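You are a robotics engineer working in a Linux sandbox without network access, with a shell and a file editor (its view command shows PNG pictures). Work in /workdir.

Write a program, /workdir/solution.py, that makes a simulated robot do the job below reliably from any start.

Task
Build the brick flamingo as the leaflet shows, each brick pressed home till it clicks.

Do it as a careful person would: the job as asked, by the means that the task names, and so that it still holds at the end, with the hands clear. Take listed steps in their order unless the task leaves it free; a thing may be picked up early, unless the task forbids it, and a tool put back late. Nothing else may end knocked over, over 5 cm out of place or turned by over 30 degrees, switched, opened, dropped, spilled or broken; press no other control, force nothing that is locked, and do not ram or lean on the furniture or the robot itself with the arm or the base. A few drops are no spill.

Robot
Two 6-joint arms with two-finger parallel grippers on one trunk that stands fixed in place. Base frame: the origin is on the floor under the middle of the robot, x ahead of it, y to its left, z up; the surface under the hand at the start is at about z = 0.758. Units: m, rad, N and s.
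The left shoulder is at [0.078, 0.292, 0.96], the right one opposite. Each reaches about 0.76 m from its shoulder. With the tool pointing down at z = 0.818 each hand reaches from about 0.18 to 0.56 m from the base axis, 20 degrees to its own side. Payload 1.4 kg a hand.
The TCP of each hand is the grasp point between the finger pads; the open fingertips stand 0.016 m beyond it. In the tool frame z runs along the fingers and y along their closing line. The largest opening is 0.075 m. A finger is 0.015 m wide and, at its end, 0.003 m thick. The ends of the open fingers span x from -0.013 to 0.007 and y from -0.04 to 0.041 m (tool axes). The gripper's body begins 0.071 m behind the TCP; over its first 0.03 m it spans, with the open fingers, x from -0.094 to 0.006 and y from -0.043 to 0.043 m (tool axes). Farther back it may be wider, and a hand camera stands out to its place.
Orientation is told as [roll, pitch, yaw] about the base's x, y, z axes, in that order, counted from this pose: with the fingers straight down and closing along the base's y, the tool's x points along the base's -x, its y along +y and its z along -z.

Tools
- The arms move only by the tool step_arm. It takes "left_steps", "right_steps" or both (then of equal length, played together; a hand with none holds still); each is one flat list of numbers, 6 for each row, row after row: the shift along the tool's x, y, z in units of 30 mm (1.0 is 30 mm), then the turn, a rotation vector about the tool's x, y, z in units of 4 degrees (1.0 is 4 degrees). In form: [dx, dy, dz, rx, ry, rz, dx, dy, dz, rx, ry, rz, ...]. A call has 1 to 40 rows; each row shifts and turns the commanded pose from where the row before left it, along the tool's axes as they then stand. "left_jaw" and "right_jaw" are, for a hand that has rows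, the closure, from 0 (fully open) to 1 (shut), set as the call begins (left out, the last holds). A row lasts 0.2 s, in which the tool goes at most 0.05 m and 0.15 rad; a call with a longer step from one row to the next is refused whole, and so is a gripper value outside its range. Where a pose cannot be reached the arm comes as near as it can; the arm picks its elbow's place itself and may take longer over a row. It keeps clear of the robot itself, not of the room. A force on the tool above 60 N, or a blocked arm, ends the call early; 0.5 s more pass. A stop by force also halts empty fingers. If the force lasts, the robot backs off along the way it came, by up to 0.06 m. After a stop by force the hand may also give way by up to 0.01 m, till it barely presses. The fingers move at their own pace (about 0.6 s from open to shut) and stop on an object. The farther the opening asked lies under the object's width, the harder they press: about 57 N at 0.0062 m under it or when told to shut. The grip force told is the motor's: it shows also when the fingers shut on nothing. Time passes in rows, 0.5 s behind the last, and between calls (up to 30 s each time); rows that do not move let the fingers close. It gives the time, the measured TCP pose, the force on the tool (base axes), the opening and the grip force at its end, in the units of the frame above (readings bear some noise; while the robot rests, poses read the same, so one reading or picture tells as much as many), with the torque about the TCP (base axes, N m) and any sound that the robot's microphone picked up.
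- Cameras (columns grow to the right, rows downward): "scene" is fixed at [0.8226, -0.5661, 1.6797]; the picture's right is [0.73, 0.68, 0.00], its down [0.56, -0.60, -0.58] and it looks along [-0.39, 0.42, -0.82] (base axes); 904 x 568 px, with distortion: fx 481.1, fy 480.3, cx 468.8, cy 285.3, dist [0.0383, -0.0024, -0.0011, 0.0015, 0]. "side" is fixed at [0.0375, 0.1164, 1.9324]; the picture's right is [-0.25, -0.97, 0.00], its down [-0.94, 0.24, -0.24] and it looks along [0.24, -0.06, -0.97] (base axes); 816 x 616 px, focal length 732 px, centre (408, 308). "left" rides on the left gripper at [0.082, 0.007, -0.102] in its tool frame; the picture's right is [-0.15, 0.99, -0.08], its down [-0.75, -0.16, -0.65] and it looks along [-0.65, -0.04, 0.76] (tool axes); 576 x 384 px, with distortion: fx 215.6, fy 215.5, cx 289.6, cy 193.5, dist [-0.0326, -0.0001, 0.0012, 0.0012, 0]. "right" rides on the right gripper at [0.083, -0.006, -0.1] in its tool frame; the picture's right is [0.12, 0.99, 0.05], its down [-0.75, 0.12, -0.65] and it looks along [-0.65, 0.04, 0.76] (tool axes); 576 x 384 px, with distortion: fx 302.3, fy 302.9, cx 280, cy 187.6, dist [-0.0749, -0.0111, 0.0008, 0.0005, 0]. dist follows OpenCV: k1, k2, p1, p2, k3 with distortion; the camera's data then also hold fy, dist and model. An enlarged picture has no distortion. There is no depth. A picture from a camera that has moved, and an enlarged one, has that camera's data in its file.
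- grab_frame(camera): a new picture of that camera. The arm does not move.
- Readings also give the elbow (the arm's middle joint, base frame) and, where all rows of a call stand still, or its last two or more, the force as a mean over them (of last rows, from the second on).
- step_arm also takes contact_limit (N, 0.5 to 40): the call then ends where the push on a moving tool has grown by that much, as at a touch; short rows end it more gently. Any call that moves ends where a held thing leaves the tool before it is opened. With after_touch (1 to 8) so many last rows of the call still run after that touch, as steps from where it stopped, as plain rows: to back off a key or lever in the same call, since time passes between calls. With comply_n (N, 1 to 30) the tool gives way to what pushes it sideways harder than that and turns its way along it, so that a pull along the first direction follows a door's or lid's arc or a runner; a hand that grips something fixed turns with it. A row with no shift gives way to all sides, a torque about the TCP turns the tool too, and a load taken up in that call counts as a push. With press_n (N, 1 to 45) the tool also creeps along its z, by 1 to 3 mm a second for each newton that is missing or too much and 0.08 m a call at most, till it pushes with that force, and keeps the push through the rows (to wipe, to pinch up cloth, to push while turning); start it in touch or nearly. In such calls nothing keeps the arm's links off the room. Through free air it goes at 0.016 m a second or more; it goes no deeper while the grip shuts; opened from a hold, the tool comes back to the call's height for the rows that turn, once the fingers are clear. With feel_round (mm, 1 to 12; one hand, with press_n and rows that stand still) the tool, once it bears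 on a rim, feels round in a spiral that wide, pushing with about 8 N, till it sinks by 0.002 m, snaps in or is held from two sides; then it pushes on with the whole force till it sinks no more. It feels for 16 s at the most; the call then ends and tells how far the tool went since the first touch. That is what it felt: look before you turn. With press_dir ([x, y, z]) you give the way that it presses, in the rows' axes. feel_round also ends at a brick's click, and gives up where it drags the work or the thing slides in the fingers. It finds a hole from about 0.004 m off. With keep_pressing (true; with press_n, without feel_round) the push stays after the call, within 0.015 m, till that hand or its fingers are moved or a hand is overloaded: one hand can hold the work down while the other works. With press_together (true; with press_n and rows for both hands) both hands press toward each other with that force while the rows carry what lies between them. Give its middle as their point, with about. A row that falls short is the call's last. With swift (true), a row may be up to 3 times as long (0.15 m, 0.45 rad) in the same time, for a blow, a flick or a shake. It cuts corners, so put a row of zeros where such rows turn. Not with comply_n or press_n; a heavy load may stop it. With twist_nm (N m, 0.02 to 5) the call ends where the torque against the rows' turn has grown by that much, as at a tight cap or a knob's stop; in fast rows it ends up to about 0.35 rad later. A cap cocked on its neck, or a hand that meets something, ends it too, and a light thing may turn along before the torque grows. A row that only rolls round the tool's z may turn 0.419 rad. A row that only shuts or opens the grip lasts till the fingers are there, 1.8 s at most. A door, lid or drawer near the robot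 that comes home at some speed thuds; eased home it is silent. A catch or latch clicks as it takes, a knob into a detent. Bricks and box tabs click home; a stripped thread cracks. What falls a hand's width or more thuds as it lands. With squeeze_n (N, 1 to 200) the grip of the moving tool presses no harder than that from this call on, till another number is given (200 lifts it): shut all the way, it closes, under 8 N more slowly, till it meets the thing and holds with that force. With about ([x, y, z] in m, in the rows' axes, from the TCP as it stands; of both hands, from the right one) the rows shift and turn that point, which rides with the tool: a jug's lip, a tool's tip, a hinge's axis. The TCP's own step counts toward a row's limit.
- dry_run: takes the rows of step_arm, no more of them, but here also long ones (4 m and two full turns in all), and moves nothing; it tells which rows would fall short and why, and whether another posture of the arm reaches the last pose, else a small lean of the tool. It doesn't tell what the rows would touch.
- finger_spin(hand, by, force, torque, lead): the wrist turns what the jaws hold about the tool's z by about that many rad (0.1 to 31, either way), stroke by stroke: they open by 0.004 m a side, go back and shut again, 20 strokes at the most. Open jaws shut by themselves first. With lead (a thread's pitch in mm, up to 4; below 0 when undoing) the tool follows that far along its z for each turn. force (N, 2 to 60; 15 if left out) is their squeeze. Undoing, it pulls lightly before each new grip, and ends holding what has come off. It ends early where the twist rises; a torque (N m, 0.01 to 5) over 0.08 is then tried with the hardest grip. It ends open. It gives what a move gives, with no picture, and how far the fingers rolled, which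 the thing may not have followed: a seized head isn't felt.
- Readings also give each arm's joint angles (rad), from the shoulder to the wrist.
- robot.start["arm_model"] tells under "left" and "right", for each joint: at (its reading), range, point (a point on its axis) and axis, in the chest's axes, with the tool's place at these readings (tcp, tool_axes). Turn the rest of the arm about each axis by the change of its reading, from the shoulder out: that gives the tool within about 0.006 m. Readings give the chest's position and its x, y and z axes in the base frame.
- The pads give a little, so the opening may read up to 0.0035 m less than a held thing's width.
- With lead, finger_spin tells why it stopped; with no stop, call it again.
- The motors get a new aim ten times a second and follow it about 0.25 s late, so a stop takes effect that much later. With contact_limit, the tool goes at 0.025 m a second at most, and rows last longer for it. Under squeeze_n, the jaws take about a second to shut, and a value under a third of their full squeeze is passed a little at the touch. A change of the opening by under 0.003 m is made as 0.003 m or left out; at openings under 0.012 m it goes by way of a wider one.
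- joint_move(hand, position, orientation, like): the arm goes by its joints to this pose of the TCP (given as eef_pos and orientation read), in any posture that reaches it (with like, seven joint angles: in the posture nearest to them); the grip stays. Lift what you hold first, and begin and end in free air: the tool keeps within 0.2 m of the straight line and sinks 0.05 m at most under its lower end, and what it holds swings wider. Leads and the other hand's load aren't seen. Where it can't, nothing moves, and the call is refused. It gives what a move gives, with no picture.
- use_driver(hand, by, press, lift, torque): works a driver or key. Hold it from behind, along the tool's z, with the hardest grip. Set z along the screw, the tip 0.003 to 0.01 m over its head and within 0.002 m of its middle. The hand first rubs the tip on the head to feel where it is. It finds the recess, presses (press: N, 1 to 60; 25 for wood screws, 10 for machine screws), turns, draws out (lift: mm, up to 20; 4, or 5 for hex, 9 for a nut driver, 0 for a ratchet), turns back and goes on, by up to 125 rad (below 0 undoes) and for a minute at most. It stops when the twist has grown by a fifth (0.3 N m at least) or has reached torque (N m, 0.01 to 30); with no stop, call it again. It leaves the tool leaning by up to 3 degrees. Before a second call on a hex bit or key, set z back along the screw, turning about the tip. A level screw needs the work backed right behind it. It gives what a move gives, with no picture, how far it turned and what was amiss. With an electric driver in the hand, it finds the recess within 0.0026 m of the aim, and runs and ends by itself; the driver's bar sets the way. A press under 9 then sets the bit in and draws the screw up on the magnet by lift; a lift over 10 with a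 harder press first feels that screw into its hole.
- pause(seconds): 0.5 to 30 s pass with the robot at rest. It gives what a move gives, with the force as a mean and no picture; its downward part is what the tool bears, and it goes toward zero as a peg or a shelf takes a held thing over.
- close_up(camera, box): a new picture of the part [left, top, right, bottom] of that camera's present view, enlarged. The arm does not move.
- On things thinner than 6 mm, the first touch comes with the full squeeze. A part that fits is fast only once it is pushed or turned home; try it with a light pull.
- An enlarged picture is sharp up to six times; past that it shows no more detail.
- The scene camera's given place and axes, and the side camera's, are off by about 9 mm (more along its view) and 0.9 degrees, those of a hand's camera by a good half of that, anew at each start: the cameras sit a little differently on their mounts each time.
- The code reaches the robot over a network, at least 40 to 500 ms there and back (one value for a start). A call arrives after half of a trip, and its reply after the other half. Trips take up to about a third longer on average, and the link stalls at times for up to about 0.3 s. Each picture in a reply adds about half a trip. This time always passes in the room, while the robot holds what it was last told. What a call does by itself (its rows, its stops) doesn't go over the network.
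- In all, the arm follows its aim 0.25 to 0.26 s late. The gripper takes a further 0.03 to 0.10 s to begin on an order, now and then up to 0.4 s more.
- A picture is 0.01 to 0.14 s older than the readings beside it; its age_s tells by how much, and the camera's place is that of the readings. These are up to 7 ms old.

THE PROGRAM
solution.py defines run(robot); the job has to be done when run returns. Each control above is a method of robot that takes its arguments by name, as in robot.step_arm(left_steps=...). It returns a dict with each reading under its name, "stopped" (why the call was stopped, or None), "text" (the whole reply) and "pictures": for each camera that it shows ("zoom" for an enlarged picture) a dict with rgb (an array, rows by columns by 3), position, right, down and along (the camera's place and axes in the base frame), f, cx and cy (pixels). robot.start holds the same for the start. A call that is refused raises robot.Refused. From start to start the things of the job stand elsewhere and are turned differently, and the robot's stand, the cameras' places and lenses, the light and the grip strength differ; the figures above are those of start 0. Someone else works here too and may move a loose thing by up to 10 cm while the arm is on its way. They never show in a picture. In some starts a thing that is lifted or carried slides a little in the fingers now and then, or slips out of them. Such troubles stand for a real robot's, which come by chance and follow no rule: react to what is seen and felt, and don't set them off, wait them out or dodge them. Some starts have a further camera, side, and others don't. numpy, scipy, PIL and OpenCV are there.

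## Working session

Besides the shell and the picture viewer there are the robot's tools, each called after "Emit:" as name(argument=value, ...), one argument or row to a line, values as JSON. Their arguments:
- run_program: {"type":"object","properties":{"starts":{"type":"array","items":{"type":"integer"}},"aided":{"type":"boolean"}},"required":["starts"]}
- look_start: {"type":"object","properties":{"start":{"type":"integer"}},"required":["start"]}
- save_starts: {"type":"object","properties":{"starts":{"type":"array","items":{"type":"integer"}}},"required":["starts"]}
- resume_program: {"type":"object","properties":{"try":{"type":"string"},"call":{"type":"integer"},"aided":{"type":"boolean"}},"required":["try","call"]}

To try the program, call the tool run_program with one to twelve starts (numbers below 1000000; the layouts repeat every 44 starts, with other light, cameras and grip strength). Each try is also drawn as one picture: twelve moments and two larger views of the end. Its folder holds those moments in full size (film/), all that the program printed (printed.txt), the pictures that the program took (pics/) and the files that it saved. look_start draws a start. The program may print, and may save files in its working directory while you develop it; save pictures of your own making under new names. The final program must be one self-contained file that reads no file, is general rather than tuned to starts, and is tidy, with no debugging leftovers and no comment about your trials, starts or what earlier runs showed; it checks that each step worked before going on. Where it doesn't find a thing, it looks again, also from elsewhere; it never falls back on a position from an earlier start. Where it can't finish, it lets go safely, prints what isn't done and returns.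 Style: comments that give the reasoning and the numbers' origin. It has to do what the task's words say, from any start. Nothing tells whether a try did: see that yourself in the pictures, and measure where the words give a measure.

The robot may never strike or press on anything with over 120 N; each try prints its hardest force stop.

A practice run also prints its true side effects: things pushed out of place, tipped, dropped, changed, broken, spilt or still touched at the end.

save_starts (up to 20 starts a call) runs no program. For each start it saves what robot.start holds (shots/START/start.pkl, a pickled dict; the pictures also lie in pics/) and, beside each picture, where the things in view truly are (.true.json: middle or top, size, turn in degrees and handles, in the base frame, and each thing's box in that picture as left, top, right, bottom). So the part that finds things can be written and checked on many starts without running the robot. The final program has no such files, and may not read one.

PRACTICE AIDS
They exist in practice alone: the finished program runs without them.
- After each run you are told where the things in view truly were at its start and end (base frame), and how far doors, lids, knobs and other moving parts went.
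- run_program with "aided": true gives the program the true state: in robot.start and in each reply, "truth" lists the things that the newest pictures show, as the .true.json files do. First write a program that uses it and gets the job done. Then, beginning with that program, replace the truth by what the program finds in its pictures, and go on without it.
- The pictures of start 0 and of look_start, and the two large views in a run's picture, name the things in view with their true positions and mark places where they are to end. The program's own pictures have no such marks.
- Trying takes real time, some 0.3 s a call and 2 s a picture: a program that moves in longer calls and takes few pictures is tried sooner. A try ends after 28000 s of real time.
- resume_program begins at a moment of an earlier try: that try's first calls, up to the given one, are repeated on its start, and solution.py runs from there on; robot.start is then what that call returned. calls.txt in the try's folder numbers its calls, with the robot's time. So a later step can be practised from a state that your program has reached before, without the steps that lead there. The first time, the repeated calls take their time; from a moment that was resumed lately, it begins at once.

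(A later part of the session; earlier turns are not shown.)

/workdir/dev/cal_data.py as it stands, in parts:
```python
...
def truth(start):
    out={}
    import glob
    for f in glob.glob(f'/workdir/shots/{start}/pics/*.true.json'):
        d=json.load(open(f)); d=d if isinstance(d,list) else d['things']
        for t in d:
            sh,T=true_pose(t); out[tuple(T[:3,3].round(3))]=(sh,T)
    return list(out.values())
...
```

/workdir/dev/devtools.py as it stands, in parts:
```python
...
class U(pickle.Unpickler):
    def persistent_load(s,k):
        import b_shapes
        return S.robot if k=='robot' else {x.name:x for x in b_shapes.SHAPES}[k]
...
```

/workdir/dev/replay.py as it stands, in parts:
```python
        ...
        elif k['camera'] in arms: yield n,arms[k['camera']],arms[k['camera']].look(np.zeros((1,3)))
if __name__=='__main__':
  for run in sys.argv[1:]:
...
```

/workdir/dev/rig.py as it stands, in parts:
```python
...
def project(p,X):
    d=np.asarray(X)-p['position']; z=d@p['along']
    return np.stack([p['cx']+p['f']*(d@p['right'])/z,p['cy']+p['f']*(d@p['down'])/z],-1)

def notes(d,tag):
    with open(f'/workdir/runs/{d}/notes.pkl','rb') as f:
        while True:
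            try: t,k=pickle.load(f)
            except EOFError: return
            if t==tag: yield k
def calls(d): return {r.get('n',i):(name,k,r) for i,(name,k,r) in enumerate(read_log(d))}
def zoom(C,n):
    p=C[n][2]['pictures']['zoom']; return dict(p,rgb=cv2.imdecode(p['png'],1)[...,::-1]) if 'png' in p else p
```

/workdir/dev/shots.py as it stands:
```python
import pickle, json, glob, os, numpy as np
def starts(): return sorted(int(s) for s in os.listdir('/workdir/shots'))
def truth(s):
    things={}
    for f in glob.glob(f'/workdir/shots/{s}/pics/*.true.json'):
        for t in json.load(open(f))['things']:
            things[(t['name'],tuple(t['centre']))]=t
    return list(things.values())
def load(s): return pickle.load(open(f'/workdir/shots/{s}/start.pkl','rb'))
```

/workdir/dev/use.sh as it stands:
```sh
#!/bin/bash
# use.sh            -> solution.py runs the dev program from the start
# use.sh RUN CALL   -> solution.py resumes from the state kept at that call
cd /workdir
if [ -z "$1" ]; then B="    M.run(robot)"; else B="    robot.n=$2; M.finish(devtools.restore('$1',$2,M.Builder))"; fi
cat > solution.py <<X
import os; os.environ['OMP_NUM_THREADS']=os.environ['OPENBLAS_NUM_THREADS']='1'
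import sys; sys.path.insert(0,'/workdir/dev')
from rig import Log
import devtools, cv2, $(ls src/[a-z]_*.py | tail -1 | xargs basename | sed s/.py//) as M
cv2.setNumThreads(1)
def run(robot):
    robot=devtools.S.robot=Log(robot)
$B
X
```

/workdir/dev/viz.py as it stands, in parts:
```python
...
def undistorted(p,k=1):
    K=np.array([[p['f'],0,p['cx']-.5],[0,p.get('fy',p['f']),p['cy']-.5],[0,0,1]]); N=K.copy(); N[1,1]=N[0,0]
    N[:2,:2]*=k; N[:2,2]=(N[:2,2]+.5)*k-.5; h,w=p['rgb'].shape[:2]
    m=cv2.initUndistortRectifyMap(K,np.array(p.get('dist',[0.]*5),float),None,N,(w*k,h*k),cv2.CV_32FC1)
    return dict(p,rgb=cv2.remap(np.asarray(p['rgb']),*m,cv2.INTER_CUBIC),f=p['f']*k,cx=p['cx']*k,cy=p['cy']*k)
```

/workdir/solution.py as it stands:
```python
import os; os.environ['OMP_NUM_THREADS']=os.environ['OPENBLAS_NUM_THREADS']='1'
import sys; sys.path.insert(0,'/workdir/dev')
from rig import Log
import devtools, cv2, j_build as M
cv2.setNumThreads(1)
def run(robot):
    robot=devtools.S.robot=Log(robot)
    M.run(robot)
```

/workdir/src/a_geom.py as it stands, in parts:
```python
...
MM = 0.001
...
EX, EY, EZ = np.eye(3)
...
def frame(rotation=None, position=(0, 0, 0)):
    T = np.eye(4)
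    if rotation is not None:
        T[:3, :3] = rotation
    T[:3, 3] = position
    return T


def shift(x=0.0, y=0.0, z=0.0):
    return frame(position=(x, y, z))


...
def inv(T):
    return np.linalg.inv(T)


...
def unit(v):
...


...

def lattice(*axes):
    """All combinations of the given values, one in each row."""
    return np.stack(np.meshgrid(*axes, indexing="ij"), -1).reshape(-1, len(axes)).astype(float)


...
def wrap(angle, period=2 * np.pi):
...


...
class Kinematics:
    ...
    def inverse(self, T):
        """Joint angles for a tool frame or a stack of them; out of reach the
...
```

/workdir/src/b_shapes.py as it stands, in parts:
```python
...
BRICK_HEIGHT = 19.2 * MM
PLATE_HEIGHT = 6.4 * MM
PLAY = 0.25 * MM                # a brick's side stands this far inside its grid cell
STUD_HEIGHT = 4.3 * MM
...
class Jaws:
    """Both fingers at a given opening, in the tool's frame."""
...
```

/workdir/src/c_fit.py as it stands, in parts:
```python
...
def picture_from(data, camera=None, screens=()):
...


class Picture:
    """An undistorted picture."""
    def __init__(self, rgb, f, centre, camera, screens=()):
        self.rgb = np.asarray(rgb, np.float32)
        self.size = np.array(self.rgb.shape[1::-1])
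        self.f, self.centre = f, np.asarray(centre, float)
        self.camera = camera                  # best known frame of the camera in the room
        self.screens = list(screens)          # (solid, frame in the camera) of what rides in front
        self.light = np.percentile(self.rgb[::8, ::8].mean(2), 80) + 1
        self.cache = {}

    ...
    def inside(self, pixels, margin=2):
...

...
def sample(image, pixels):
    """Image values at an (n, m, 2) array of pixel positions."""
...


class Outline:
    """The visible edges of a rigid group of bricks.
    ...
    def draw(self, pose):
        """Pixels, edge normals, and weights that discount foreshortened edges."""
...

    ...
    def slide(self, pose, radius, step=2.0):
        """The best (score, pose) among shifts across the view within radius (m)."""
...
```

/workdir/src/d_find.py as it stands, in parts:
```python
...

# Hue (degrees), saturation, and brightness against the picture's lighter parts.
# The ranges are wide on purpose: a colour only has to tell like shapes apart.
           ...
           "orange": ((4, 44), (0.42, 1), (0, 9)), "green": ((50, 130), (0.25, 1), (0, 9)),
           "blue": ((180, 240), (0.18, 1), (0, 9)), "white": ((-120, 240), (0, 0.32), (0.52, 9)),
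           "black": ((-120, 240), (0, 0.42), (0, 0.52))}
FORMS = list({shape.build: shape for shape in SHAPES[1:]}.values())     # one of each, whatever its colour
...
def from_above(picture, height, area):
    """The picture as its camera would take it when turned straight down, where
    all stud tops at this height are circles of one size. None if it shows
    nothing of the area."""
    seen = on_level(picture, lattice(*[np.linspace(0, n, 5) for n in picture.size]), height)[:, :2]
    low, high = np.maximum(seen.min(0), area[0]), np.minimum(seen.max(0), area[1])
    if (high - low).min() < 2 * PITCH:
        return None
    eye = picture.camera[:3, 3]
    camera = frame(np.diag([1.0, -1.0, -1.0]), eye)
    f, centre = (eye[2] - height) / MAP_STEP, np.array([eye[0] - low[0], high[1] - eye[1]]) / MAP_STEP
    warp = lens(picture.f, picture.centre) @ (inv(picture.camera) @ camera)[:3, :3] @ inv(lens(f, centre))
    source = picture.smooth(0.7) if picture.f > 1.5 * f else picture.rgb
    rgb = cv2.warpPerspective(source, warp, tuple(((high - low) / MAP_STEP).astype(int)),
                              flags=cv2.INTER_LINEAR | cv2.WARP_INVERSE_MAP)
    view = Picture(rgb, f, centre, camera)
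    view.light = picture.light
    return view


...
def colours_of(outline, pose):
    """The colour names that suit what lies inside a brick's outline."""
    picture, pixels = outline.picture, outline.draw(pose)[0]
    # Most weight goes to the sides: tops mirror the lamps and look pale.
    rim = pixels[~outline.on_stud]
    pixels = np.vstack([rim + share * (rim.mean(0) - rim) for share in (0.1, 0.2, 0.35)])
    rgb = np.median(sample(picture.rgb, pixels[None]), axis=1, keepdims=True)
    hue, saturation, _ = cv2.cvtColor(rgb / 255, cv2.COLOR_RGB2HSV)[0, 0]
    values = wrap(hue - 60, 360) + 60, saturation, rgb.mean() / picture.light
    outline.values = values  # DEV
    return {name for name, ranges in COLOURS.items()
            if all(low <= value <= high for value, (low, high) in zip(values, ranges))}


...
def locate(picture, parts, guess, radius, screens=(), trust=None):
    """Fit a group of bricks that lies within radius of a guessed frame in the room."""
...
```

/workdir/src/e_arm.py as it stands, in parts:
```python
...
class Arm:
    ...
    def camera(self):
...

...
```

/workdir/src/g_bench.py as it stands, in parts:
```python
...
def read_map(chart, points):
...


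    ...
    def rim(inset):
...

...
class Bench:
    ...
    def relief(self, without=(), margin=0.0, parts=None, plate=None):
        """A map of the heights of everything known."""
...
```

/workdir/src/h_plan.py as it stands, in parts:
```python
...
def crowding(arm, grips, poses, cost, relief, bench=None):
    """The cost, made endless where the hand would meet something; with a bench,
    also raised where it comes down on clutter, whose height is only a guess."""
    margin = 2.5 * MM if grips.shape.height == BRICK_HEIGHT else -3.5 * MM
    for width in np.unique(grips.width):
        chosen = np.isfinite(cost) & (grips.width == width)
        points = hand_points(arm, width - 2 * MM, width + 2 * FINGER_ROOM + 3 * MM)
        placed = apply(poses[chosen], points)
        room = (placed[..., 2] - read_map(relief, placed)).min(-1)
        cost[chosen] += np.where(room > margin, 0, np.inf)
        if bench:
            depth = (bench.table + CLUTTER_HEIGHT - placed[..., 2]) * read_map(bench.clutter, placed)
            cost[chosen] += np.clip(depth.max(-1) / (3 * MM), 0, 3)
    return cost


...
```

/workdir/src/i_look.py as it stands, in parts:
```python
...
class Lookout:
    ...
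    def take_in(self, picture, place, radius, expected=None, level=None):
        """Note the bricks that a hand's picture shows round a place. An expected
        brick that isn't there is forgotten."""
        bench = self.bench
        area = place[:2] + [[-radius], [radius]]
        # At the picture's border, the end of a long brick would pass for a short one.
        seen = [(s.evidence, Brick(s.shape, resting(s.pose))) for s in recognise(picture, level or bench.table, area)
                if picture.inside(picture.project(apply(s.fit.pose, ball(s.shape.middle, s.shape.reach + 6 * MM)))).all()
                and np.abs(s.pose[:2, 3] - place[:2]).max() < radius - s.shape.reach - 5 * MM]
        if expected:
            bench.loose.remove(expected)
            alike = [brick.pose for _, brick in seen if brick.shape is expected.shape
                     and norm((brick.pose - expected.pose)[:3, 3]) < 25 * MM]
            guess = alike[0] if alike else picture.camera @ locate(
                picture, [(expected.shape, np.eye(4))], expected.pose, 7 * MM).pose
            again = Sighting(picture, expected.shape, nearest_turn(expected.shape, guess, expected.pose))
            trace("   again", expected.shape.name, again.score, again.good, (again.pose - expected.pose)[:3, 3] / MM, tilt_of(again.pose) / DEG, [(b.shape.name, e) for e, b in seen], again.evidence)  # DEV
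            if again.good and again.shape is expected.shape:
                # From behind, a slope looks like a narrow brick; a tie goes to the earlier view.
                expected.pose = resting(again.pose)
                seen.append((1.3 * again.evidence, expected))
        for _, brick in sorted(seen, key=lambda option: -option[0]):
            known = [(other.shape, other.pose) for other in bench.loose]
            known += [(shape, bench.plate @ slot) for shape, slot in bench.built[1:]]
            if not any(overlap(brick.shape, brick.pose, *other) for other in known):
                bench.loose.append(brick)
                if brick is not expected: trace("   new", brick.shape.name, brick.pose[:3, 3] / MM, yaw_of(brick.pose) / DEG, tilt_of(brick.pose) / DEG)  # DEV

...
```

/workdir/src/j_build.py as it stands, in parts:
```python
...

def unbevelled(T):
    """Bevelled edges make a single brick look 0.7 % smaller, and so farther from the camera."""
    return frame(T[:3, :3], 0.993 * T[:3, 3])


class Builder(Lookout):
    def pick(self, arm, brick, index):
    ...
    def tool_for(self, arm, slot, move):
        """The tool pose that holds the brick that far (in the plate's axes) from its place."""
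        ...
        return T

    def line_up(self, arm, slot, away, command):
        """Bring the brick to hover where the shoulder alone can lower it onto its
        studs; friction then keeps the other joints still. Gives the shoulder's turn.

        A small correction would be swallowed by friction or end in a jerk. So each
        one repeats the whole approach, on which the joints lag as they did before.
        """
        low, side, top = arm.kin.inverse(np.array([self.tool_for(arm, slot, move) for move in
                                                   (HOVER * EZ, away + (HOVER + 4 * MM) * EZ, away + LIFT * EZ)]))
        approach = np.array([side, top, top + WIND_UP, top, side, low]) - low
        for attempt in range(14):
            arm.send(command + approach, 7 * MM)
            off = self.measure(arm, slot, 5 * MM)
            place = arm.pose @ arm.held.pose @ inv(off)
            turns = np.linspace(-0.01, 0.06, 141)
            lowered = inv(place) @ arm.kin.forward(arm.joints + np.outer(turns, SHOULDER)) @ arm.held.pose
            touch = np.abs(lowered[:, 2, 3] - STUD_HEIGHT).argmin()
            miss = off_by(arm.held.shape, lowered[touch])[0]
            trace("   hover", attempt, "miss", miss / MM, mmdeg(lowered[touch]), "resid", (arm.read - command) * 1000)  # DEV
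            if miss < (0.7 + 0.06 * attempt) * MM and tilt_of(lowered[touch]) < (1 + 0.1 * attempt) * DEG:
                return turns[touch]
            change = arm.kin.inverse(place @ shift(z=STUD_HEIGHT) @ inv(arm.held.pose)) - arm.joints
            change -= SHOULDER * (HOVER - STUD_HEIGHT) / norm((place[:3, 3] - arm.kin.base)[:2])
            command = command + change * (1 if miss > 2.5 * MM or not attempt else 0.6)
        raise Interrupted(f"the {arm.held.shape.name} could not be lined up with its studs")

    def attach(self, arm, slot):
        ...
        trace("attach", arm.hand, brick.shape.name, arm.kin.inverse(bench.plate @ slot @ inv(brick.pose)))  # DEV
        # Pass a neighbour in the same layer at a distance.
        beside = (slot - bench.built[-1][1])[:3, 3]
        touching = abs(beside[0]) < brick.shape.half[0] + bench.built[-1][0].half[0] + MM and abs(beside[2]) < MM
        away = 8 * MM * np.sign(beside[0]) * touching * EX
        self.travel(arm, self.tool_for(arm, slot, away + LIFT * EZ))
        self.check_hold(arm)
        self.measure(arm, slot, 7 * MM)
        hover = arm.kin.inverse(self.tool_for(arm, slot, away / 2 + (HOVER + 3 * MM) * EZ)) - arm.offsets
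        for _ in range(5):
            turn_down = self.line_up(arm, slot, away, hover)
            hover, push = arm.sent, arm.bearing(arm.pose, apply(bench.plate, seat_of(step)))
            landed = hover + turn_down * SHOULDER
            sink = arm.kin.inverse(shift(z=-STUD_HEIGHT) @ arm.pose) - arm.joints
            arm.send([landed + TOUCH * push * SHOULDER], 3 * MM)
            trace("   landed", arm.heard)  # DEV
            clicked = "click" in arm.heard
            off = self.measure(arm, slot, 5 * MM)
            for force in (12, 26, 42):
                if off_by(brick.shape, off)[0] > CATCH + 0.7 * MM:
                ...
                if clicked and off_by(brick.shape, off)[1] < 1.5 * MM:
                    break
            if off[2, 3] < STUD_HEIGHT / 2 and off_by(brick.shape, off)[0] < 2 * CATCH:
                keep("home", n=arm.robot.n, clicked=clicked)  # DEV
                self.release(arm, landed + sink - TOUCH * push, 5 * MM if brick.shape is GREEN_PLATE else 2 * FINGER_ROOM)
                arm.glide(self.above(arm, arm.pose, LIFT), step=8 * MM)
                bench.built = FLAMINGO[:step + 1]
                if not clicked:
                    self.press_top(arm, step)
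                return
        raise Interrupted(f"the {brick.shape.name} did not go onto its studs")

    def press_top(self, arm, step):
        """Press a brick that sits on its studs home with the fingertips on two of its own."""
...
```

```bash
cd /workdir && grep -v "^#[0-9]*    \(build\|new\)" runs/022_start9/out.txt | cut -c1-190 | sed -n 1,140p
```

```text
#3 left fingers 1.13 [0.17 -1.68 -3.33 -0.06 -0.30 0.44]
#6 right fingers 1.14 [-1.54 -0.87 -0.86 -0.04 0.11 0.34]
#37 calibrated [1.39 3.17 1.17 1.58 0.86 1.33 1.28 1.44 3.17 3.30 1.64] [412 52 759] 86.1 ([-1.10 0.21 0.25 -0.84 1.94 -0.99] [0.45 0.50 0.06 0.15 -2.87 3.23])
#125 search done, missing ()
#125 facing [0.49 0.23 0.21 0.24 0.21 0.27 0.55 0.30 0.30 0.54 0.34 0.59 0.77 0.96 0.85] [0.18 0.21 0.25 0.22 0.25 0.29 0.43 0.36 0.36 0.56 0.46 0.88 0.93 1.48 1.36]
#125 -- state, built 0 t 141 cpu 20.7
#125 search done, missing ()
#125 plan (1.29)
#125 pick left green 2x2 plate [375 298 761] lean 0 pad [0.00 0.00 9.50] [0.10 0.52 0.47 -0.98 -0.00 0.97]
#127    again green 2x2 plate 0.953 True [1.93 -1.48 1.07] 0.921 ((green 2x2 plate 220)) 220
#129    down 0.905 [-0.81 -1.42 -0.95] [-0.75 0.71 2.78]
#130    settled [-0.07 -0.20 0.59]
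#133    hold 0.782 1
#133    held [-0.38 0.61 -0.13 0.07 1.26 -0.21] 30.8
#133 deliver [1.26 inf inf inf] inf
#135 attach left green 2x2 plate [-0.76 1.24 -0.91 -0.32 0.02 -0.88]
#137    hold 0.85 1
#138    measure 0.877 0.891 off [2.45 -2.36 34 0.15 -0.83 0.16] slip [0.45 0.55 -0.27] place [-2.14 2.78 1.41 -0.33] F -0.5
#140    measure 0.872 0.879 off [0.60 -4.42 20 -1.13 -0.35 0.85] slip [0.05 0.06 -0.07] place [-0.60 0.06 -0.21 -0.01] F 1.6
#140    hover 0 miss 4.84 [4.58 0.31 4.20 0.35 -1.58 0.84] resid [2.70 -5.73 -23 14 10 13]
#142    measure 0.852 0.902 off [0.03 0.24 4.44 -0.31 0.08 -0.06] slip [-0.05 -0.10 -0.09] place [-0.01 0.05 0.21 0.07] F 0
#142    hover 1 miss 0.35 [0.09 0.31 4.20 -0.29 0.06 -0.06] resid [2.23 -11 0.41 -1.32 9.99 11]
#143    landed 
#144    measure 0.814 0.898 off [-0.17 1.02 4.16 0.23 0.17 -0.23] slip [0.18 0.20 0.07] place [0.27 0.25 -0.35 0.00] F 2.8
#145    press 12 
#146    measure 0.844 0.904 off [-0.16 0.98 4.06 -0.13 0.20 -0.49] slip [-0.03 0.02 0.20] place [0.31 -0.40 0.05 0.01] F 3.4
#147    press 26 click
#148    measure 0.798 0.902 off [-0.48 0.23 -0.38 0.20 0.06 -0.11] slip [-0.46 -0.51 -0.41] place [-1.17 0.78 0.51 -0.16] F 2.5
#151 BUILT 1
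#151 -- state, built 1 t 192 cpu 22.8
#151 search done, missing ()
#151 plan (1.14)
#151 pick right orange round brick [481 -68 756] lean 0 pad [0.00 0.00 16] [0.57 1.15 -0.73 -0.42 -0.00 0.80]
#155    again orange round brick 0.953 True [-1.90 -0.93 0.81] 0.529 ((orange round brick 185)) 185
#157    down 0.817 [-0.30 -1.36 -0.58] [-0.71 1.30 3.11]
#161    settled [-0.17 -0.32 0.61]
#164    hold 0.739 1
#164    held [0.70 -0.72 0.92 0.06 0.53 -0.37] 30.4
#164 deliver [inf 0.43 inf 0.33] inf
#166 attach right orange round brick [0.86 0.95 -0.37 -0.59 -0.01 1.73]
#168    hold 0.809 1
#169    measure 0.804 0.976 off [0.03 1.57 31 -0.44 0.20 -0.37] slip [-0.00 0.09 0.06] place [-1.29 -1.83 -1.55 0.09] F 1.9
#171    measure 0.794 0.953 off [-2.89 7.50 19 0.46 -0.37 0.93] slip [0.05 0.10 0.05] place [2.16 -2.06 -0.05 -0.43] F 2.2
#171    hover 0 miss 7.38 [-6.48 2.76 4.27 -0.97 0.78 0.92] resid [5.51 -12 -11 8.62 5.72 2.04]
#173    measure 0.825 0.938 off [1.14 1.71 7.34 0.30 -0.45 0.16] slip [-0.09 -0.27 -0.16] place [-0.39 -0.01 -0.22 0.01] F 1.4
#173    hover 1 miss 0.885 [0.38 0.73 4.36 0.01 -0.22 0.16] resid [6.15 -9.82 -13 9.18 5.42 4.76]
#175    measure 0.805 0.938 off [0.56 1.26 7.90 0.45 -0.42 0.03] slip [0.05 0.08 -0.02] place [0.17 -0.30 0.11 0.02] F 2.3
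#175    hover 2 miss 0.4 [-0.39 0.05 4.24 0.09 -0.13 0.03] resid [5.82 -15 -4.17 3.07 5.86 4.65]
#176    landed 
#177    measure 0.773 0.927 off [0.03 -0.12 3.32 0.07 -0.03 -0.02] slip [-0.04 -0.00 0.06] place [-0.54 -0.34 -1.02 -0.10] F 3.7
#178    press 12 click
#179    measure 0.792 0.945 off [-0.03 -0.13 0.25 -0.26 0.12 0.11] slip [-0.08 -0.11 0.09] place [-0.05 -0.07 0.65 0.00] F 2.4
#182 BUILT 2
#182 -- state, built 2 t 243 cpu 25.3
#182 search done, missing ()
#182 plan (0.92)
#182 pick left orange round brick [237 270 759] lean 0 pad [0.00 0.00 16] [-0.14 0.16 0.97 -1.14 0.00 0.13]
#186    again orange round brick 0.904 True [0.39 0.09 -0.60] 0.415 ((orange round brick 174)) 174
#188    down 0.852 [-0.17 -0.17 -0.32] [-2.06 0.55 1.37]
#190    settled [-0.57 -0.07 -0.72]
#193    hold 0.751 1
#193    held [0.50 -0.18 1.55 0.13 0.25 -0.34] 30.8
#193 deliver [inf 0.21 0.26 0.22] inf
#195 attach left orange round brick [-0.66 0.73 0.04 -0.77 -0.00 -1.48]
#197    hold 0.753 1
#198    measure 0.77 0.878 off [1.19 0.96 30 -0.24 0.06 0.14] slip [-0.04 0.10 0.14] place [0.03 -0.94 -0.14 0.23] F 2.2
#200    measure 0.756 0.883 off [-5.44 -1.82 18 -0.18 0.99 0.61] slip [-0.07 0.11 -0.03] place [0.91 1.12 -0.22 -0.25] F 1.1
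#200    hover 0 miss 5.64 [-0.33 -5.44 4.29 -1.30 -0.61 0.61] resid [5.42 -9.44 -10 7.17 4.62 2.57]
#202    measure 0.763 0.882 off [-1.22 0.84 7.93 0.32 0.48 0.15] slip [0.03 -0.11 0.04] place [0.31 0.25 0.51 0.10] F 1.3
#202    hover 1 miss 0.37 [0.24 -0.20 4.24 0.01 0.04 0.15] resid [4.61 -12 -9.17 7.89 4.73 7.92]
#203    landed 
#204    measure 0.732 0.869 off [0.17 0.14 2.99 0.18 0.11 -0.12] slip [0.03 -0.05 -0.01] place [0.72 -0.41 -0.42 0.22] F 3.1
#205    press 12 click
#206    measure 0.75 0.855 off [0.03 0.06 0.15 0.13 -0.07 -0.12] slip [-0.13 0.24 -0.11] place [-0.16 0.02 0.09 -0.01] F 3.5
#209 BUILT 3
#209 -- state, built 3 t 288 cpu 27.5
#209 search done, missing ()
#209 plan (0.835)
#209 pick left orange round brick [328 319 763] lean 0 pad [0.00 0.00 13] [0.14 0.42 0.60 -1.02 -0.00 0.44]
#211    again orange round brick 0.923 True [1.92 -0.94 -0.68] 0.73 ((orange round brick 181)) 181
#213    down 0.876 [-0.08 -2.13 -0.23] [-1.66 1.27 1.77]
#215    settled [-0.97 0.17 -0.32]
#218    hold 0.809 1
#218    held [0.47 0.42 1.54 0.68 0.52 -0.39] 30.8
#218 deliver [inf 0.30 0.32 inf] inf
#220 attach left orange round brick [-0.73 0.90 -0.33 -0.55 0.00 -0.88]
#222    hold 0.797 1
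#223    measure 0.763 0.891 off [-1.94 -1.82 31 -0.36 -0.22 0.31] slip [-0.05 0.27 0.02] place [2.73 1.09 0.68 -0.44] F -0.7
#225    measure 0.806 0.882 off [-3.37 -0.54 19 0.16 1.11 0.63] slip [-0.03 0.00 0.07] place [-0.26 0.68 -0.07 -0.00] F 1.4
#225    hover 0 miss 4.48 [1.01 -4.15 4.34 -1.10 -0.41 0.62] resid [2.61 -17 -1.92 0.52 6.36 6.18]
#227    measure 0.773 0.879 off [-1.53 0.72 7.29 -0.20 0.28 0.02] slip [0.02 -0.25 -0.05] place [0.52 0.19 -0.11 -0.04] F 0.7
#227    hover 1 miss 0.629 [-0.62 -0.04 4.38 -0.45 -0.04 0.02] resid [1.91 -9.37 -13 10 8.32 7.64]
#228    landed 
#229    measure 0.761 0.879 off [0.18 0.21 3.20 -0.40 -0.11 -0.11] slip [0.01 -0.11 -0.04] place [-0.52 -0.57 -0.56 0.17] F 3.9
#230    press 12 click
#231    measure 0.769 0.879 off [0.13 -0.98 1.09 -0.82 -0.20 -0.45] slip [-0.02 1.04 -0.17] place [0.09 0.08 0.37 -0.02] F 3.6
#234 BUILT 4
#234 -- state, built 4 t 330 cpu 30
#234 search done, missing ()
#234 plan (1.33)
#234 pick right orange round brick [277 -435 759] lean 0 pad [0.00 0.00 16] [-0.60 0.39 0.65 -1.04 0.00 -0.29]
#238    again orange round brick 0.944 True [0.25 -0.96 0.41] 0.937 ((orange round brick 186)) 186
#240    down 0.841 [-1.02 -0.26 -0.33] [-1.57 0.84 2.11]
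#241    settled [0.72 -0.02 -0.10]
#244    hold 0.81 1
#244    held [-0.25 -0.77 1.19 0.39 -0.97 -0.09] 30.8
#244 deliver [0.63 inf inf inf] inf
#246 attach right orange round brick [0.91 1.08 -0.69 -0.38 -0.02 1.94]
#248    hold 0.831 1
#249    measure 0.779 0.89 off [-2.09 -0.06 29 0.20 1.01 -0.24] slip [-0.00 0.08 -0.04] place [1.46 2.03 1.80 0.26] F -0.5
#251    measure 0.81 0.879 off [6.26 4.67 19 0.05 0.10 1.14] slip [-0.04 -0.09 0.21] place [-2.44 -1.79 -1.54 -0.55] F 2
#251    hover 0 miss 8.12 [2.16 7.42 4.19 1.04 1.47 1.13] resid [4.67 -8.71 -9.90 12 9.48 5.45]
#253    measure 0.795 0.867 off [1.05 0.02 4.64 -0.46 -0.07 -0.12] slip [0.01 -0.18 0.06] place [-0.25 0.29 0.11 0.07] F 1.3
#253    hover 1 miss 1.02 [0.98 0.07 4.39 -0.44 -0.05 -0.12] resid [6.61 -8.76 2.04 0.61 7.34 3.13]
#255    measure 0.815 0.859 off [2.53 -0.88 11 -0.58 -0.54 0.27] slip [-0.01 0.07 -0.04] place [-0.00 -0.24 -0.63 -0.08] F 0.3
#255    hover 2 miss 0.855 [0.62 0.43 4.42 -0.13 0.09 0.26] resid [7.46 -12 -6.73 7.15 6.17 6.71]
#257    measure 0.76 0.866 off [1.15 -0.11 6.89 -0.18 -0.26 -0.03] slip [-0.04 -0.09 0.15] place [0.02 0.13 0.30 0.12] F 1.4
#257    hover 3 miss 0.595 [0.44 0.38 4.42 -0.01 -0.03 -0.03] resid [6.81 -13 2.49 -0.02 9.31 7.08]
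#258    landed 
#259    measure 0.763 0.856 off [-0.08 0.18 3.20 -0.08 0.12 -0.12] slip [0.05 -0.06 -0.09] place [-0.09 -0.70 -0.44 -0.31] F 3.7
#260    press 12 click
#261    measure 0.736 0.866 off [-0.07 -0.75 0.81 -0.72 -0.10 -0.25] slip [0.02 0.84 -0.19] place [-0.60 -0.39 0.65 -0.11] F 1.4
#264 BUILT 5
#264 -- state, built 5 t 390 cpu 33.1
#264 search done, missing ()
#264 plan (0.975)
#264 pick left pink 2x6 brick [452 268 762] lean 0 pad [-8.00 0.00 13] [-0.16 0.72 0.09 -0.81 0.00 -1.15]
#268    again pink 2x6 brick 0.819 True [-1.39 -1.46 0.12] 0.369 ((pink 2x6 brick 414)) 414
#270    down 0.796 [-0.12 -0.14 0.13] [-0.74 -0.54 2.07]
#272    settled [-0.60 -0.35 0.37]
#275    hold 0.738 1
#275    held [-0.92 -0.41 1.18 0.15 0.30 0.32] 30.8
#275 deliver [inf 0.29] inf
#277 attach left pink 2x6 brick [-0.68 0.80 -0.24 -0.56 -0.01 -0.94]
#279    hold 0.754 1
#280    measure 0.767 0.886 off [-0.82 -0.87 31 -0.14 -0.32 0.55] slip [0.06 -0.09 -0.05] place [0.44 -1.25 0.02 -0.22] F -0.5
#282    measure 0.765 0.891 off [-0.62 3.75 19 1.13 -0.23 0.46] slip [-0.01 -0.07 0.11] place [0.67 -0.14 -0.12 -0.09] F 2.2
#282    hover 0 miss 3.84 [-3.65 -0.41 4.22 -0.51 0.97 0.45] resid [2.17 -16 -4.50 1.83 6.76 6.13]
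#284    measure 0.774 0.921 off [-0.18 1.28 7.55 0.22 -0.17 0.08] slip [-0.05 0.07 -0.00] place [0.32 -0.40 -0.04 -0.04] F 2
#284    hover 1 miss 0.982 [-0.89 0.31 4.28 -0.15 0.10 0.08] resid [3.18 -11 -11 9.71 5.92 5.45]
```

View /workdir/start0/pics/000_scene.png

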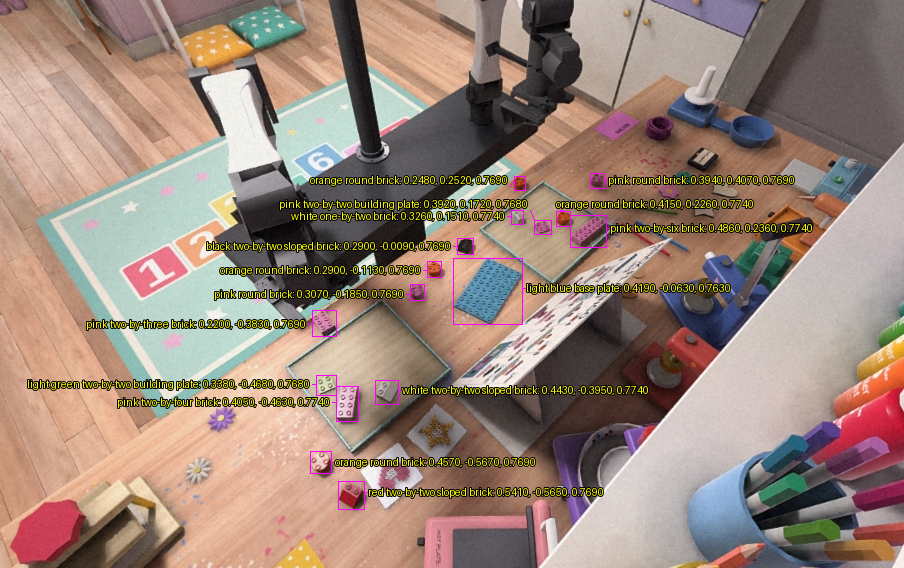

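```bash
cd /workdir && grep -v "^#[0-9]*    \(build\|new\)" runs/022_start9/out.txt | cut -c1-170 | sed -n 141,200p; python3 - <<'E'
import sys; sys.path.insert(0,'dev')
from rig import *
C=calls('022_start9')
print(C[178][2]['text'][:1500])
E
```

```text
#286    measure 0.789 0.9 off [0.83 0.45 7.69 0.54 -0.22 0.08] slip [0.02 -0.03 -0.03] place [-0.16 0.41 0.08 0.04] F 1.4
#286    hover 2 miss 0.647 [0.06 -0.57 4.22 0.15 0.07 0.08] resid [2.61 -15 -3.82 2.57 5.70 8.01]
#287    landed 
#288    measure 0.772 0.924 off [0.58 -0.11 4.88 0.33 -0.22 0.04] slip [0.03 0.00 0.01] place [-0.35 -0.56 -0.34 -0.04] F 4.4
#289    press 12 
#290    measure 0.78 0.923 off [0.58 -0.18 4.78 0.28 -0.11 -0.05] slip [-0.01 0.01 -0.02] place [0.24 0.44 0.23 0.01] F 6.7
#291    press 26 
#292    measure 0.774 0.933 off [0.58 -0.15 4.75 0.25 -0.12 -0.12] slip [0.01 -0.01 0.01] place [-0.14 0.11 0.01 0.02] F 4.3
#293    press 42 
#294    measure 0.784 0.917 off [0.59 -0.15 4.78 0.27 -0.08 -0.13] slip [-0.03 -0.00 0.02] place [-0.14 0.01 -0.03 0.02] F 5.4
#296    measure 0.788 0.917 off [0.40 1.37 6.14 0.34 -0.26 0.52] slip [-0.01 0.02 0.02] place [0.00 -1.52 0.27 -0.25] F 0.8
#296    hover 0 miss 1.26 [0.00 0.82 4.30 0.13 -0.11 0.52] resid [2.28 -13 -0.62 0.58 8.29 12]
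#298    measure 0.769 0.914 off [1.78 1.16 7.78 0.32 -0.31 -0.16] slip [0.05 -0.01 -0.06] place [-0.55 0.16 -0.24 -0.02] F 1
#298    hover 1 miss 1.1 [1.03 0.13 4.31 -0.08 -0.02 -0.16] resid [3.29 -10 -5.83 3.79 4.58 8.22]
#300    measure 0.771 0.918 off [0.85 0.66 7.87 0.31 -0.20 0.11] slip [-0.02 0.01 0.00] place [0.11 0.07 0.13 -0.09] F 2.3
#300    hover 2 miss 0.53 [0.05 -0.43 4.20 -0.10 0.11 0.11] resid [2.58 -12 -2.40 2.16 5.93 10]
#301    landed 
#302    measure 0.778 0.928 off [0.12 -0.13 4.77 0.27 -0.06 -0.04] slip [-0.03 -0.01 0.04] place [-0.36 -0.33 -0.24 0.11] F 3.9
#303    press 12 
#304    measure 0.78 0.91 off [-0.25 -0.17 4.17 0.41 0.36 -0.08] slip [0.04 -0.00 0.00] place [0.22 0.03 0.09 -0.01] F 4.8
#305    press 26 click
#306    measure 0.775 0.923 off [-0.47 0.08 0.79 0.19 0.17 -0.19] slip [0.02 0.02 -0.12] place [0.19 -0.15 -0.01 0.00] F 4.2
#309 BUILT 6
#309 -- state, built 6 t 506 cpu 37.8
#309 search done, missing ()
#309 plan (inf)
time_s: 229.9
left_eef_pos: [0.2268, 0.4412, 1.0254]
left_orientation: [0.005, -0.15, 0.698]
left_wrist_force: [0.5, -0.6, 0.0]
left_ft_torque: [0.01, -0.01, -0.04]
left_finger_gap: 0.0359
left_gripper_force: 0.0
left_joint angles: [-0.7, -0.157, 0.0, 1.775, 1.375, 1.576, -0.002]
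left_elbow: [0.044, 0.286, 1.221]
right_eef_pos: [0.4038, 0.0332, 0.7897]
right_orientation: [-0.023, -0.047, 2.522]
right_wrist_force: [-3.1, -1.6, 2.4]
right_ft_torque: [0.01, 0.07, 0.03]
right_finger_gap: 0.0304
right_gripper_force: 53.4
right_joint angles: [0.843, 0.929, 0.0, 1.23, 0.963, 1.522, -1.677]
right_elbow: [0.214, -0.1269, 1.118]
right joints allow a turn about the tool's z of: [3.84, -0.349]
chest position: [0.0, 0.0001, 0.96]
chest axes: [[1.0, 0.0, 0.0], [0.0, 1.0, 0.0], [0.0, 0.0, 1.0]]
heard: click
```

```bash
cd /workdir && ls /tmp/cal_*.pkl; cat > /tmp/bw.py <<'E'
import sys; sys.path.insert(0,'/workdir/dev')
from cal_data import *
import shots
from viz import undistorted
# brightness of white / black bricks in the fixed cameras of all saved starts
rows=[]
for s in shots.starts():
    st=shots.load(s); tr=truth(s)
    for cam,p in st['pictures'].items():
        p=undistorted(p,3); pic=picture_from(p)
        for sh,T in tr:
            if sh.colour in('white','black'):
                pose=inv(pic.camera)@T
                c=pic.project(pose[:3,3])
                if pose[2,3]<.1 or not pic.inside(c,60): continue
                w=int(.1*pic.f/pose[2,3]); lo=np.maximum(c.astype(int)-w,0)
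                sub=Picture(pic.rgb[lo[1]:lo[1]+2*w,lo[0]:lo[0]+2*w],pic.f,pic.centre-lo,pic.camera)
                o=Outline(sub,[(sh,np.eye(4))],pose); sc,pose=o.slide(pose,.03,2)
                if sc<.3 or cam=='scene': continue
                px=o.draw(pose)[0]; rim=px[~o.on_stud]
                inn=np.median(sample(sub.rgb,np.vstack([rim+k*(rim.mean(0)-rim) for k in(.1,.2,.35)])[None]),axis=1).mean()
                ring=sample(sub.rgb,np.vstack([rim+k*(rim.mean(0)-rim) for k in(-.3,-.6)])[None])[0].mean(1)
                rows.append((sh.colour,s,cam,sc,inn/sub.light,inn/np.median(ring),inn))
for c in('white','black'):
    r=[x for x in rows if x[0]==c]; a=np.array([x[4:] for x in r]); print(c,len(r)); print(np.percentile(a,[0,2,10,50,90,98,100],axis=0).T)
    print(sorted([(round(x[5],2),x[1],x[2],round(x[3],2)) for x in r])[::1 if c=='white' else -1][:6])
E
python3 /tmp/bw.py; python3 - <<'E'
import sys; sys.path.insert(0,'/workdir/dev')
import shots,collections
d=collections.defaultdict(set)
for s in shots.starts():
    for t in shots.truth(s): d[t['name']].add(tuple(t['size']))
for k,v in d.items(): print(k,list(v)[:3],len(v))
E
```

```text
/tmp/cal_007_start25.pkl
/tmp/cal_008_start11.pkl
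/tmp/cal_009_start15.pkl
/tmp/cal_009_start6.pkl
/tmp/cal_009_start8.pkl
/tmp/cal_016_start24.pkl
/tmp/cal_016_start32.pkl
/tmp/cal_016_start4.pkl
/tmp/cal_022_start13.pkl
/tmp/cal_022_start9.pkl
white 223
[[  0.51   0.61   0.82   1.03   1.3    1.48   1.54]
 [  0.88   0.92   1.05   1.29   1.59   1.87   2.04]
 [ 82.42  94.73 117.27 166.39 215.76 240.9  252.21]]
[(np.float32(0.88), 1020, 'left', 0.3), (np.float32(0.89), 0, 'left', 0.33), (np.float32(0.9), 1012, 'right', 0.41), (np.float32(0.92), 20, 'side', 0.48), (np.float32(0.92), 1022, 'left', 0.4), (np.float32(0.94), 10, 'left', 0.34)]
black 118
[[  0.1    0.13   0.17   0.22   0.35   0.63   0.87]
 [  0.15   0.18   0.21   0.27   0.48   0.83   1.33]
 [ 15.77  19.08  24.37  34.42  55.29  92.99 151.84]]
[(np.float32(1.33), 23, 'right', 0.37), (np.float32(1.23), 1014, 'side', 0.49), (np.float32(0.91), 4, 'side', 0.55), (np.float32(0.67), 19, 'left', 0.57), (np.float32(0.66), 1012, 'right', 0.61), (np.float32(0.65), 13, 'side', 0.56)]
light blue base plate [(0.16, 0.096, 0.011)] 1
light green two-by-two building plate [(0.032, 0.032, 0.011)] 1
orange round brick [(0.032, 0.032, 0.023)] 1
pink two-by-six brick [(0.096, 0.032, 0.023)] 1
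pink two-by-four brick [(0.064, 0.032, 0.023)] 1
white two-by-two sloped brick [(0.032, 0.032, 0.023)] 1
pink round brick [(0.032, 0.032, 0.023)] 1
red two-by-two sloped brick [(0.032, 0.032, 0.023)] 1
pink two-by-three brick [(0.048, 0.032, 0.023)] 1
white one-by-two brick [(0.032, 0.016, 0.023)] 1
black two-by-two sloped brick [(0.032, 0.032, 0.023)] 1
pink two-by-two building plate [(0.032, 0.032, 0.011)] 1
```

```bash
cd /workdir && cat > dev/refit.py <<'E'
"""re-fit logged 'measure' pictures that were taken in contact, with other brick sizes"""
import sys,re,types; sys.path.insert(0,'/workdir/dev')
from rig import *
def load(**sizes):
    src=''.join(re.sub(r'from [a-z]_\w+ import \*','',open(f'/workdir/src/{f}.py').read()) for f in('a_geom','b_shapes','c_fit','d_find'))
    for k,v in sizes.items(): src,n=re.subn(rf'(?m)^{k} = [\d.]+',f'{k} = {v}',src); assert n==1
    M=types.ModuleType('M'); exec(src,M.__dict__); return M
def cases(runs,which):
    for run in runs:
        C=calls(run); homes={k['n'] for k in notes(run,'home')}
        for k in notes(run,'measure'):
            z=(inv(k['model'])@k['held'])[2,3]
            nxt=C.get(k['n']+1)
            kind='home' if k['n'] in homes else 'before' if nxt and 'click' in str(nxt[2].get('heard')) else None
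            if kind in which: yield run,kind,k,zoom(C,k['n'])
def refit(M,k,data):
    pic=M.picture_from(data,k['camera'],[(M.Jaws(k['gap']),inv(k['mount']))]); sh=M.FLAMINGO[k['step']][0]
    parts=[(s,inv(k['slot'])@T) for s,T in M.FLAMINGO[:k['step']]]
    held=M.locate(pic,[(sh,np.eye(4))],pic.camera@k['held'],2*MM,[(s,k['model']@T) for s,T in parts if T[2,3]>-MM])
    model=M.locate(pic,parts,pic.camera@k['model'],2*MM,[(sh,held.pose)])
    return pic,held,model
def in_view(model,held):
    """offset as (away from the camera, across, up) in mm"""
    off=inv(model)@held; e=-unit(inv(model)[:3,3]*[1,1,0]); p=off[:3,3]/MM
    return np.array([p@e,p@np.cross(EZ,e),p[2]])
if __name__=='__main__':
    Ms=[load(PLAY=p) for p in(.25,.4,.55)]
    for run,kind,k,data in cases(sys.argv[1:],('home','before')):
        print(run,k['n'],k['step'],kind.ljust(6),*[in_view(m.pose,h.pose) for _,h,m in(refit(M,k,data) for M in Ms)])
E
python3 dev/refit.py 022_start9 022_start13
```

```text
022_start9 146 1 before [ 0.92 -0.97  3.19] [ 0.49 -0.98  3.64] [-0.08 -0.91  4.37]
022_start9 148 1 home   [ 1.15 -0.17 -1.23] [ 0.64 -0.2  -0.66] [ 0.11 -0.16 -0.04]
022_start9 177 2 before [0.5  0.1  2.44] [0.18 0.16 2.75] [-0.2   0.18  3.15]
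022_start9 179 2 home   [ 0.54  0.13 -0.6 ] [ 0.15  0.2  -0.17] [-0.17  0.26  0.17]
022_start9 204 3 before [ 0.88 -0.05  2.08] [ 0.63 -0.05  2.27] [ 0.2  -0.05  2.71]
022_start9 206 3 home   [ 0.73  0.01 -0.76] [ 0.59  0.04 -0.69] [ 0.27  0.01 -0.37]
022_start9 229 4 before [ 0.87 -0.15  2.32] [ 0.57 -0.11  2.46] [ 0.17 -0.06  2.8 ]
022_start9 231 4 home   [-0.26 -0.32  0.17] [-0.67 -0.29  0.49] [-1.05 -0.25  0.76]
022_start9 259 5 before [0.74 0.09 2.32] [0.37 0.11 2.65] [-0.05  0.09  3.09]
022_start9 261 5 home   [-0.18  0.01 -0.08] [-0.43  0.07  0.17] [-0.83  0.06  0.56]
022_start9 304 6 before [ 0.48 -0.2   3.29] [ 0.12 -0.16  3.37] [-0.24 -0.13  3.44]
022_start9 306 6 home   [ 0.23  0.03 -0.1 ] [-0.08  0.01  0.06] [-0.35 -0.03  0.19]
022_start13 464 1 before [ 0.42 -0.09  2.56] [-0.08 -0.15  3.14] [-0.66 -0.06  3.97]
022_start13 466 1 home   [ 0.7  -0.05 -0.63] [ 0.27 -0.14 -0.16] [-0.23 -0.09  0.54]
022_start13 495 2 before [0.68 0.03 2.21] [0.32 0.   2.55] [-0.04 -0.15  2.96]
022_start13 497 2 home   [ 0.74  0.05 -0.86] [ 0.43  0.08 -0.57] [-0.06  0.03 -0.05]
022_start13 533 3 before [0.34 0.04 2.61] [0.09 0.   2.87] [-0.11 -0.02  2.99]
022_start13 535 3 home   [ 0.33 -0.04 -0.49] [ 0.15 -0.06 -0.32] [-0.03 -0.13 -0.18]
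```

```bash
cd /workdir && python3 - <<'E'
import re
def sub(f,a,b,n=1):
    s=open(f).read(); assert s.count(a)>=1,(f,a); open(f,'w').write(s.replace(a,b))
sub('src/b_shapes.py','PLAY = 0.25 * MM                # a brick\'s side stands this far inside its grid cell',
 'PLAY = 0.5 * MM                # with its bevels, a brick looks this much smaller than its grid cells')
sub('src/c_fit.py','''        self.light = np.percentile(self.rgb[::8, ::8].mean(2), 80) + 1
''','')
sub('src/d_find.py','''    view = Picture(rgb, f, centre, camera)
    view.light = picture.light
    return view
''','''    return Picture(rgb, f, centre, camera)
''')
sub('src/d_find.py',"brightness against the picture's lighter parts.","brightness against the surroundings.")
sub('src/d_find.py','(0.52, 9)','(0.7, 9)'); sub('src/d_find.py','(0, 0.52)','(0, 0.7)')
sub('src/d_find.py','''    pixels = np.vstack([rim + share * (rim.mean(0) - rim) for share in (0.1, 0.2, 0.35)])
    rgb = np.median(sample(picture.rgb, pixels[None]), axis=1, keepdims=True)
    hue, saturation, _ = cv2.cvtColor(rgb / 255, cv2.COLOR_RGB2HSV)[0, 0]
    values = wrap(hue - 60, 360) + 60, saturation, rgb.mean() / picture.light
''','''    rgb, around = (np.median(sample(picture.rgb, [rim + share * (rim.mean(0) - rim) for share in shares]),
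                             axis=(0, 1), keepdims=True) for shares in ((0.1, 0.2, 0.35), (-0.3, -0.6)))
    hue, saturation, _ = cv2.cvtColor(rgb / 255, cv2.COLOR_RGB2HSV)[0, 0]
    values = wrap(hue - 60, 360) + 60, saturation, rgb.mean() / (around.mean() + 1)
''')
sub('src/j_build.py','''def unbevelled(T):
    """Bevelled edges make a single brick look 0.7 % smaller, and so farther from the camera."""
    return frame(T[:3, :3], 0.993 * T[:3, 3])


''','')
s=open('src/j_build.py').read(); s=re.sub(r'unbevelled\((\w+\.pose)\)',r'\1',s); open('src/j_build.py','w').write(s)
sub('src/h_plan.py','''    """The cost, made endless where the hand would meet something; with a bench,
    also raised where it comes down on clutter, whose height is only a guess."""
    margin = 2.5 * MM if grips.shape.height == BRICK_HEIGHT else -3.5 * MM
''','''    """The cost, raised steeply where the hand comes near something; with a bench,
    also where it comes down on clutter, whose height is only a guess."""
    # Beside a thin plate the fingertips have to go down between the studs.
    margin = 4.5 * MM if grips.shape.height == BRICK_HEIGHT else -2.5 * MM
''')
sub('src/h_plan.py','cost[chosen] += np.where(room > margin, 0, np.inf)','cost[chosen] += np.where(room > margin - 8 * MM, (np.maximum(margin - room, 0) / (1.7 * MM)) ** 2, np.inf)')
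E
grep -n "light" src/*.py | head; python3 - <<'E'
import sys; sys.path.insert(0,'/workdir/dev')
import shots
for t in shots.truth(9): print(t['name'],t['centre'],t['yaw'])
E
```

```text
src/c_fit.py:51:        light-to-dark equals dark-to-light; near zero where there is no edge."""
src/j_build.py:112:        """Go down to goal and rest lightly on what is there."""
light blue base plate [0.412, 0.054, 0.767] -94.0
light green two-by-two building plate [0.375, 0.296, 0.772] 152.0
orange round brick [0.329, 0.317, 0.778] -146.0
orange round brick [0.238, 0.269, 0.773] 121.0
orange round brick [0.281, -0.427, 0.773] 144.0
orange round brick [0.481, -0.064, 0.773] -72.0
pink two-by-six brick [0.451, 0.268, 0.778] 105.0
pink two-by-four brick [0.462, -0.314, 0.778] 180.0
white two-by-two sloped brick [0.532, 0.346, 0.773] -149.0
pink round brick [0.241, 0.473, 0.773] -93.0
red two-by-two sloped brick [0.386, -0.234, 0.778] -90.0
pink round brick [0.463, -0.138, 0.778] 24.0
pink two-by-three brick [0.32, -0.062, 0.773] -2.0
white one-by-two brick [0.357, 0.227, 0.778] 79.0
black two-by-two sloped brick [0.259, 0.083, 0.773] 175.0
pink two-by-two building plate [0.262, -0.006, 0.767] 39.0
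```

```bash
cd /workdir && cat > dev/ed.py <<'E'
def sub(f,a,b):
    f='/workdir/src/'+[x for x in __import__('os').listdir('/workdir/src') if x.startswith(f+'_') and x.endswith('.py')][0]
    s=open(f).read(); assert s.count(a)==1,(f,a,s.count(a)); open(f,'w').write(s.replace(a,b))
E
python3 - <<'E'
import sys; sys.path.insert(0,'/workdir/dev')
from ed import sub
sub('i','''                and np.abs(s.pose[:2, 3] - place[:2]).max() < radius - s.shape.reach - 5 * MM]
''','''                and np.abs(s.pose[:2, 3] - place[:2]).max() < radius - s.shape.reach - 5 * MM
                and s.pose[2, 3] > read_map(furniture, s.pose[:3, 3]) - 15 * MM]     # not one of the leaflet's drawings
''')
sub('i','''        area = place[:2] + [[-radius], [radius]]
''','''        area, furniture = place[:2] + [[-radius], [radius]], bench.relief(without=bench.loose, parts=[])
''')
sub('j','def line_up(self, arm, slot, away, command):','def line_up(self, arm, slot, aim, away, command):')
sub('j','place = arm.pose @ arm.held.pose @ inv(off)\n','place = arm.pose @ arm.held.pose @ inv(off) @ shift(*aim)\n')
sub('j','''        hover = arm.kin.inverse(self.tool_for(arm, slot, away / 2 + (HOVER + 3 * MM) * EZ)) - arm.offsets
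        for _ in range(5):
            turn_down = self.line_up(arm, slot, away, hover)
''','''        hover = arm.kin.inverse(self.tool_for(arm, slot, away / 4 + (HOVER + MM) * EZ))
        hover -= arm.offsets + np.sign(WIND_UP) * FRICTION
        # The pictures may err by some tenths of a millimetre; each miss tells where not to aim.
        aims = lattice(*[np.linspace(-2, 2, 21) * MM] * 2, [0])
        chance = bell(aims, 0.9 * MM)
        for _ in range(6):
            turn_down = self.line_up(arm, slot, aims[chance.argmax()], away, hover)
''')
sub('j','''                    self.press_top(arm, step)
                return
''','''                    self.press_top(arm, step)
                return
            chance *= 1 - 0.9 * bell(aims - off[:3, 3] * [1, 1, 0], 0.8 * MM)
''')
sub('a','''def lattice(''','''def bell(vectors, width):
    return np.exp(-np.square(vectors / width).sum(-1))


def lattice(''')
E
sed -i 's/from ed import sub//' /dev/null; dev/use.sh
```

```text
sed: couldn't edit /dev/null: not a regular file
```

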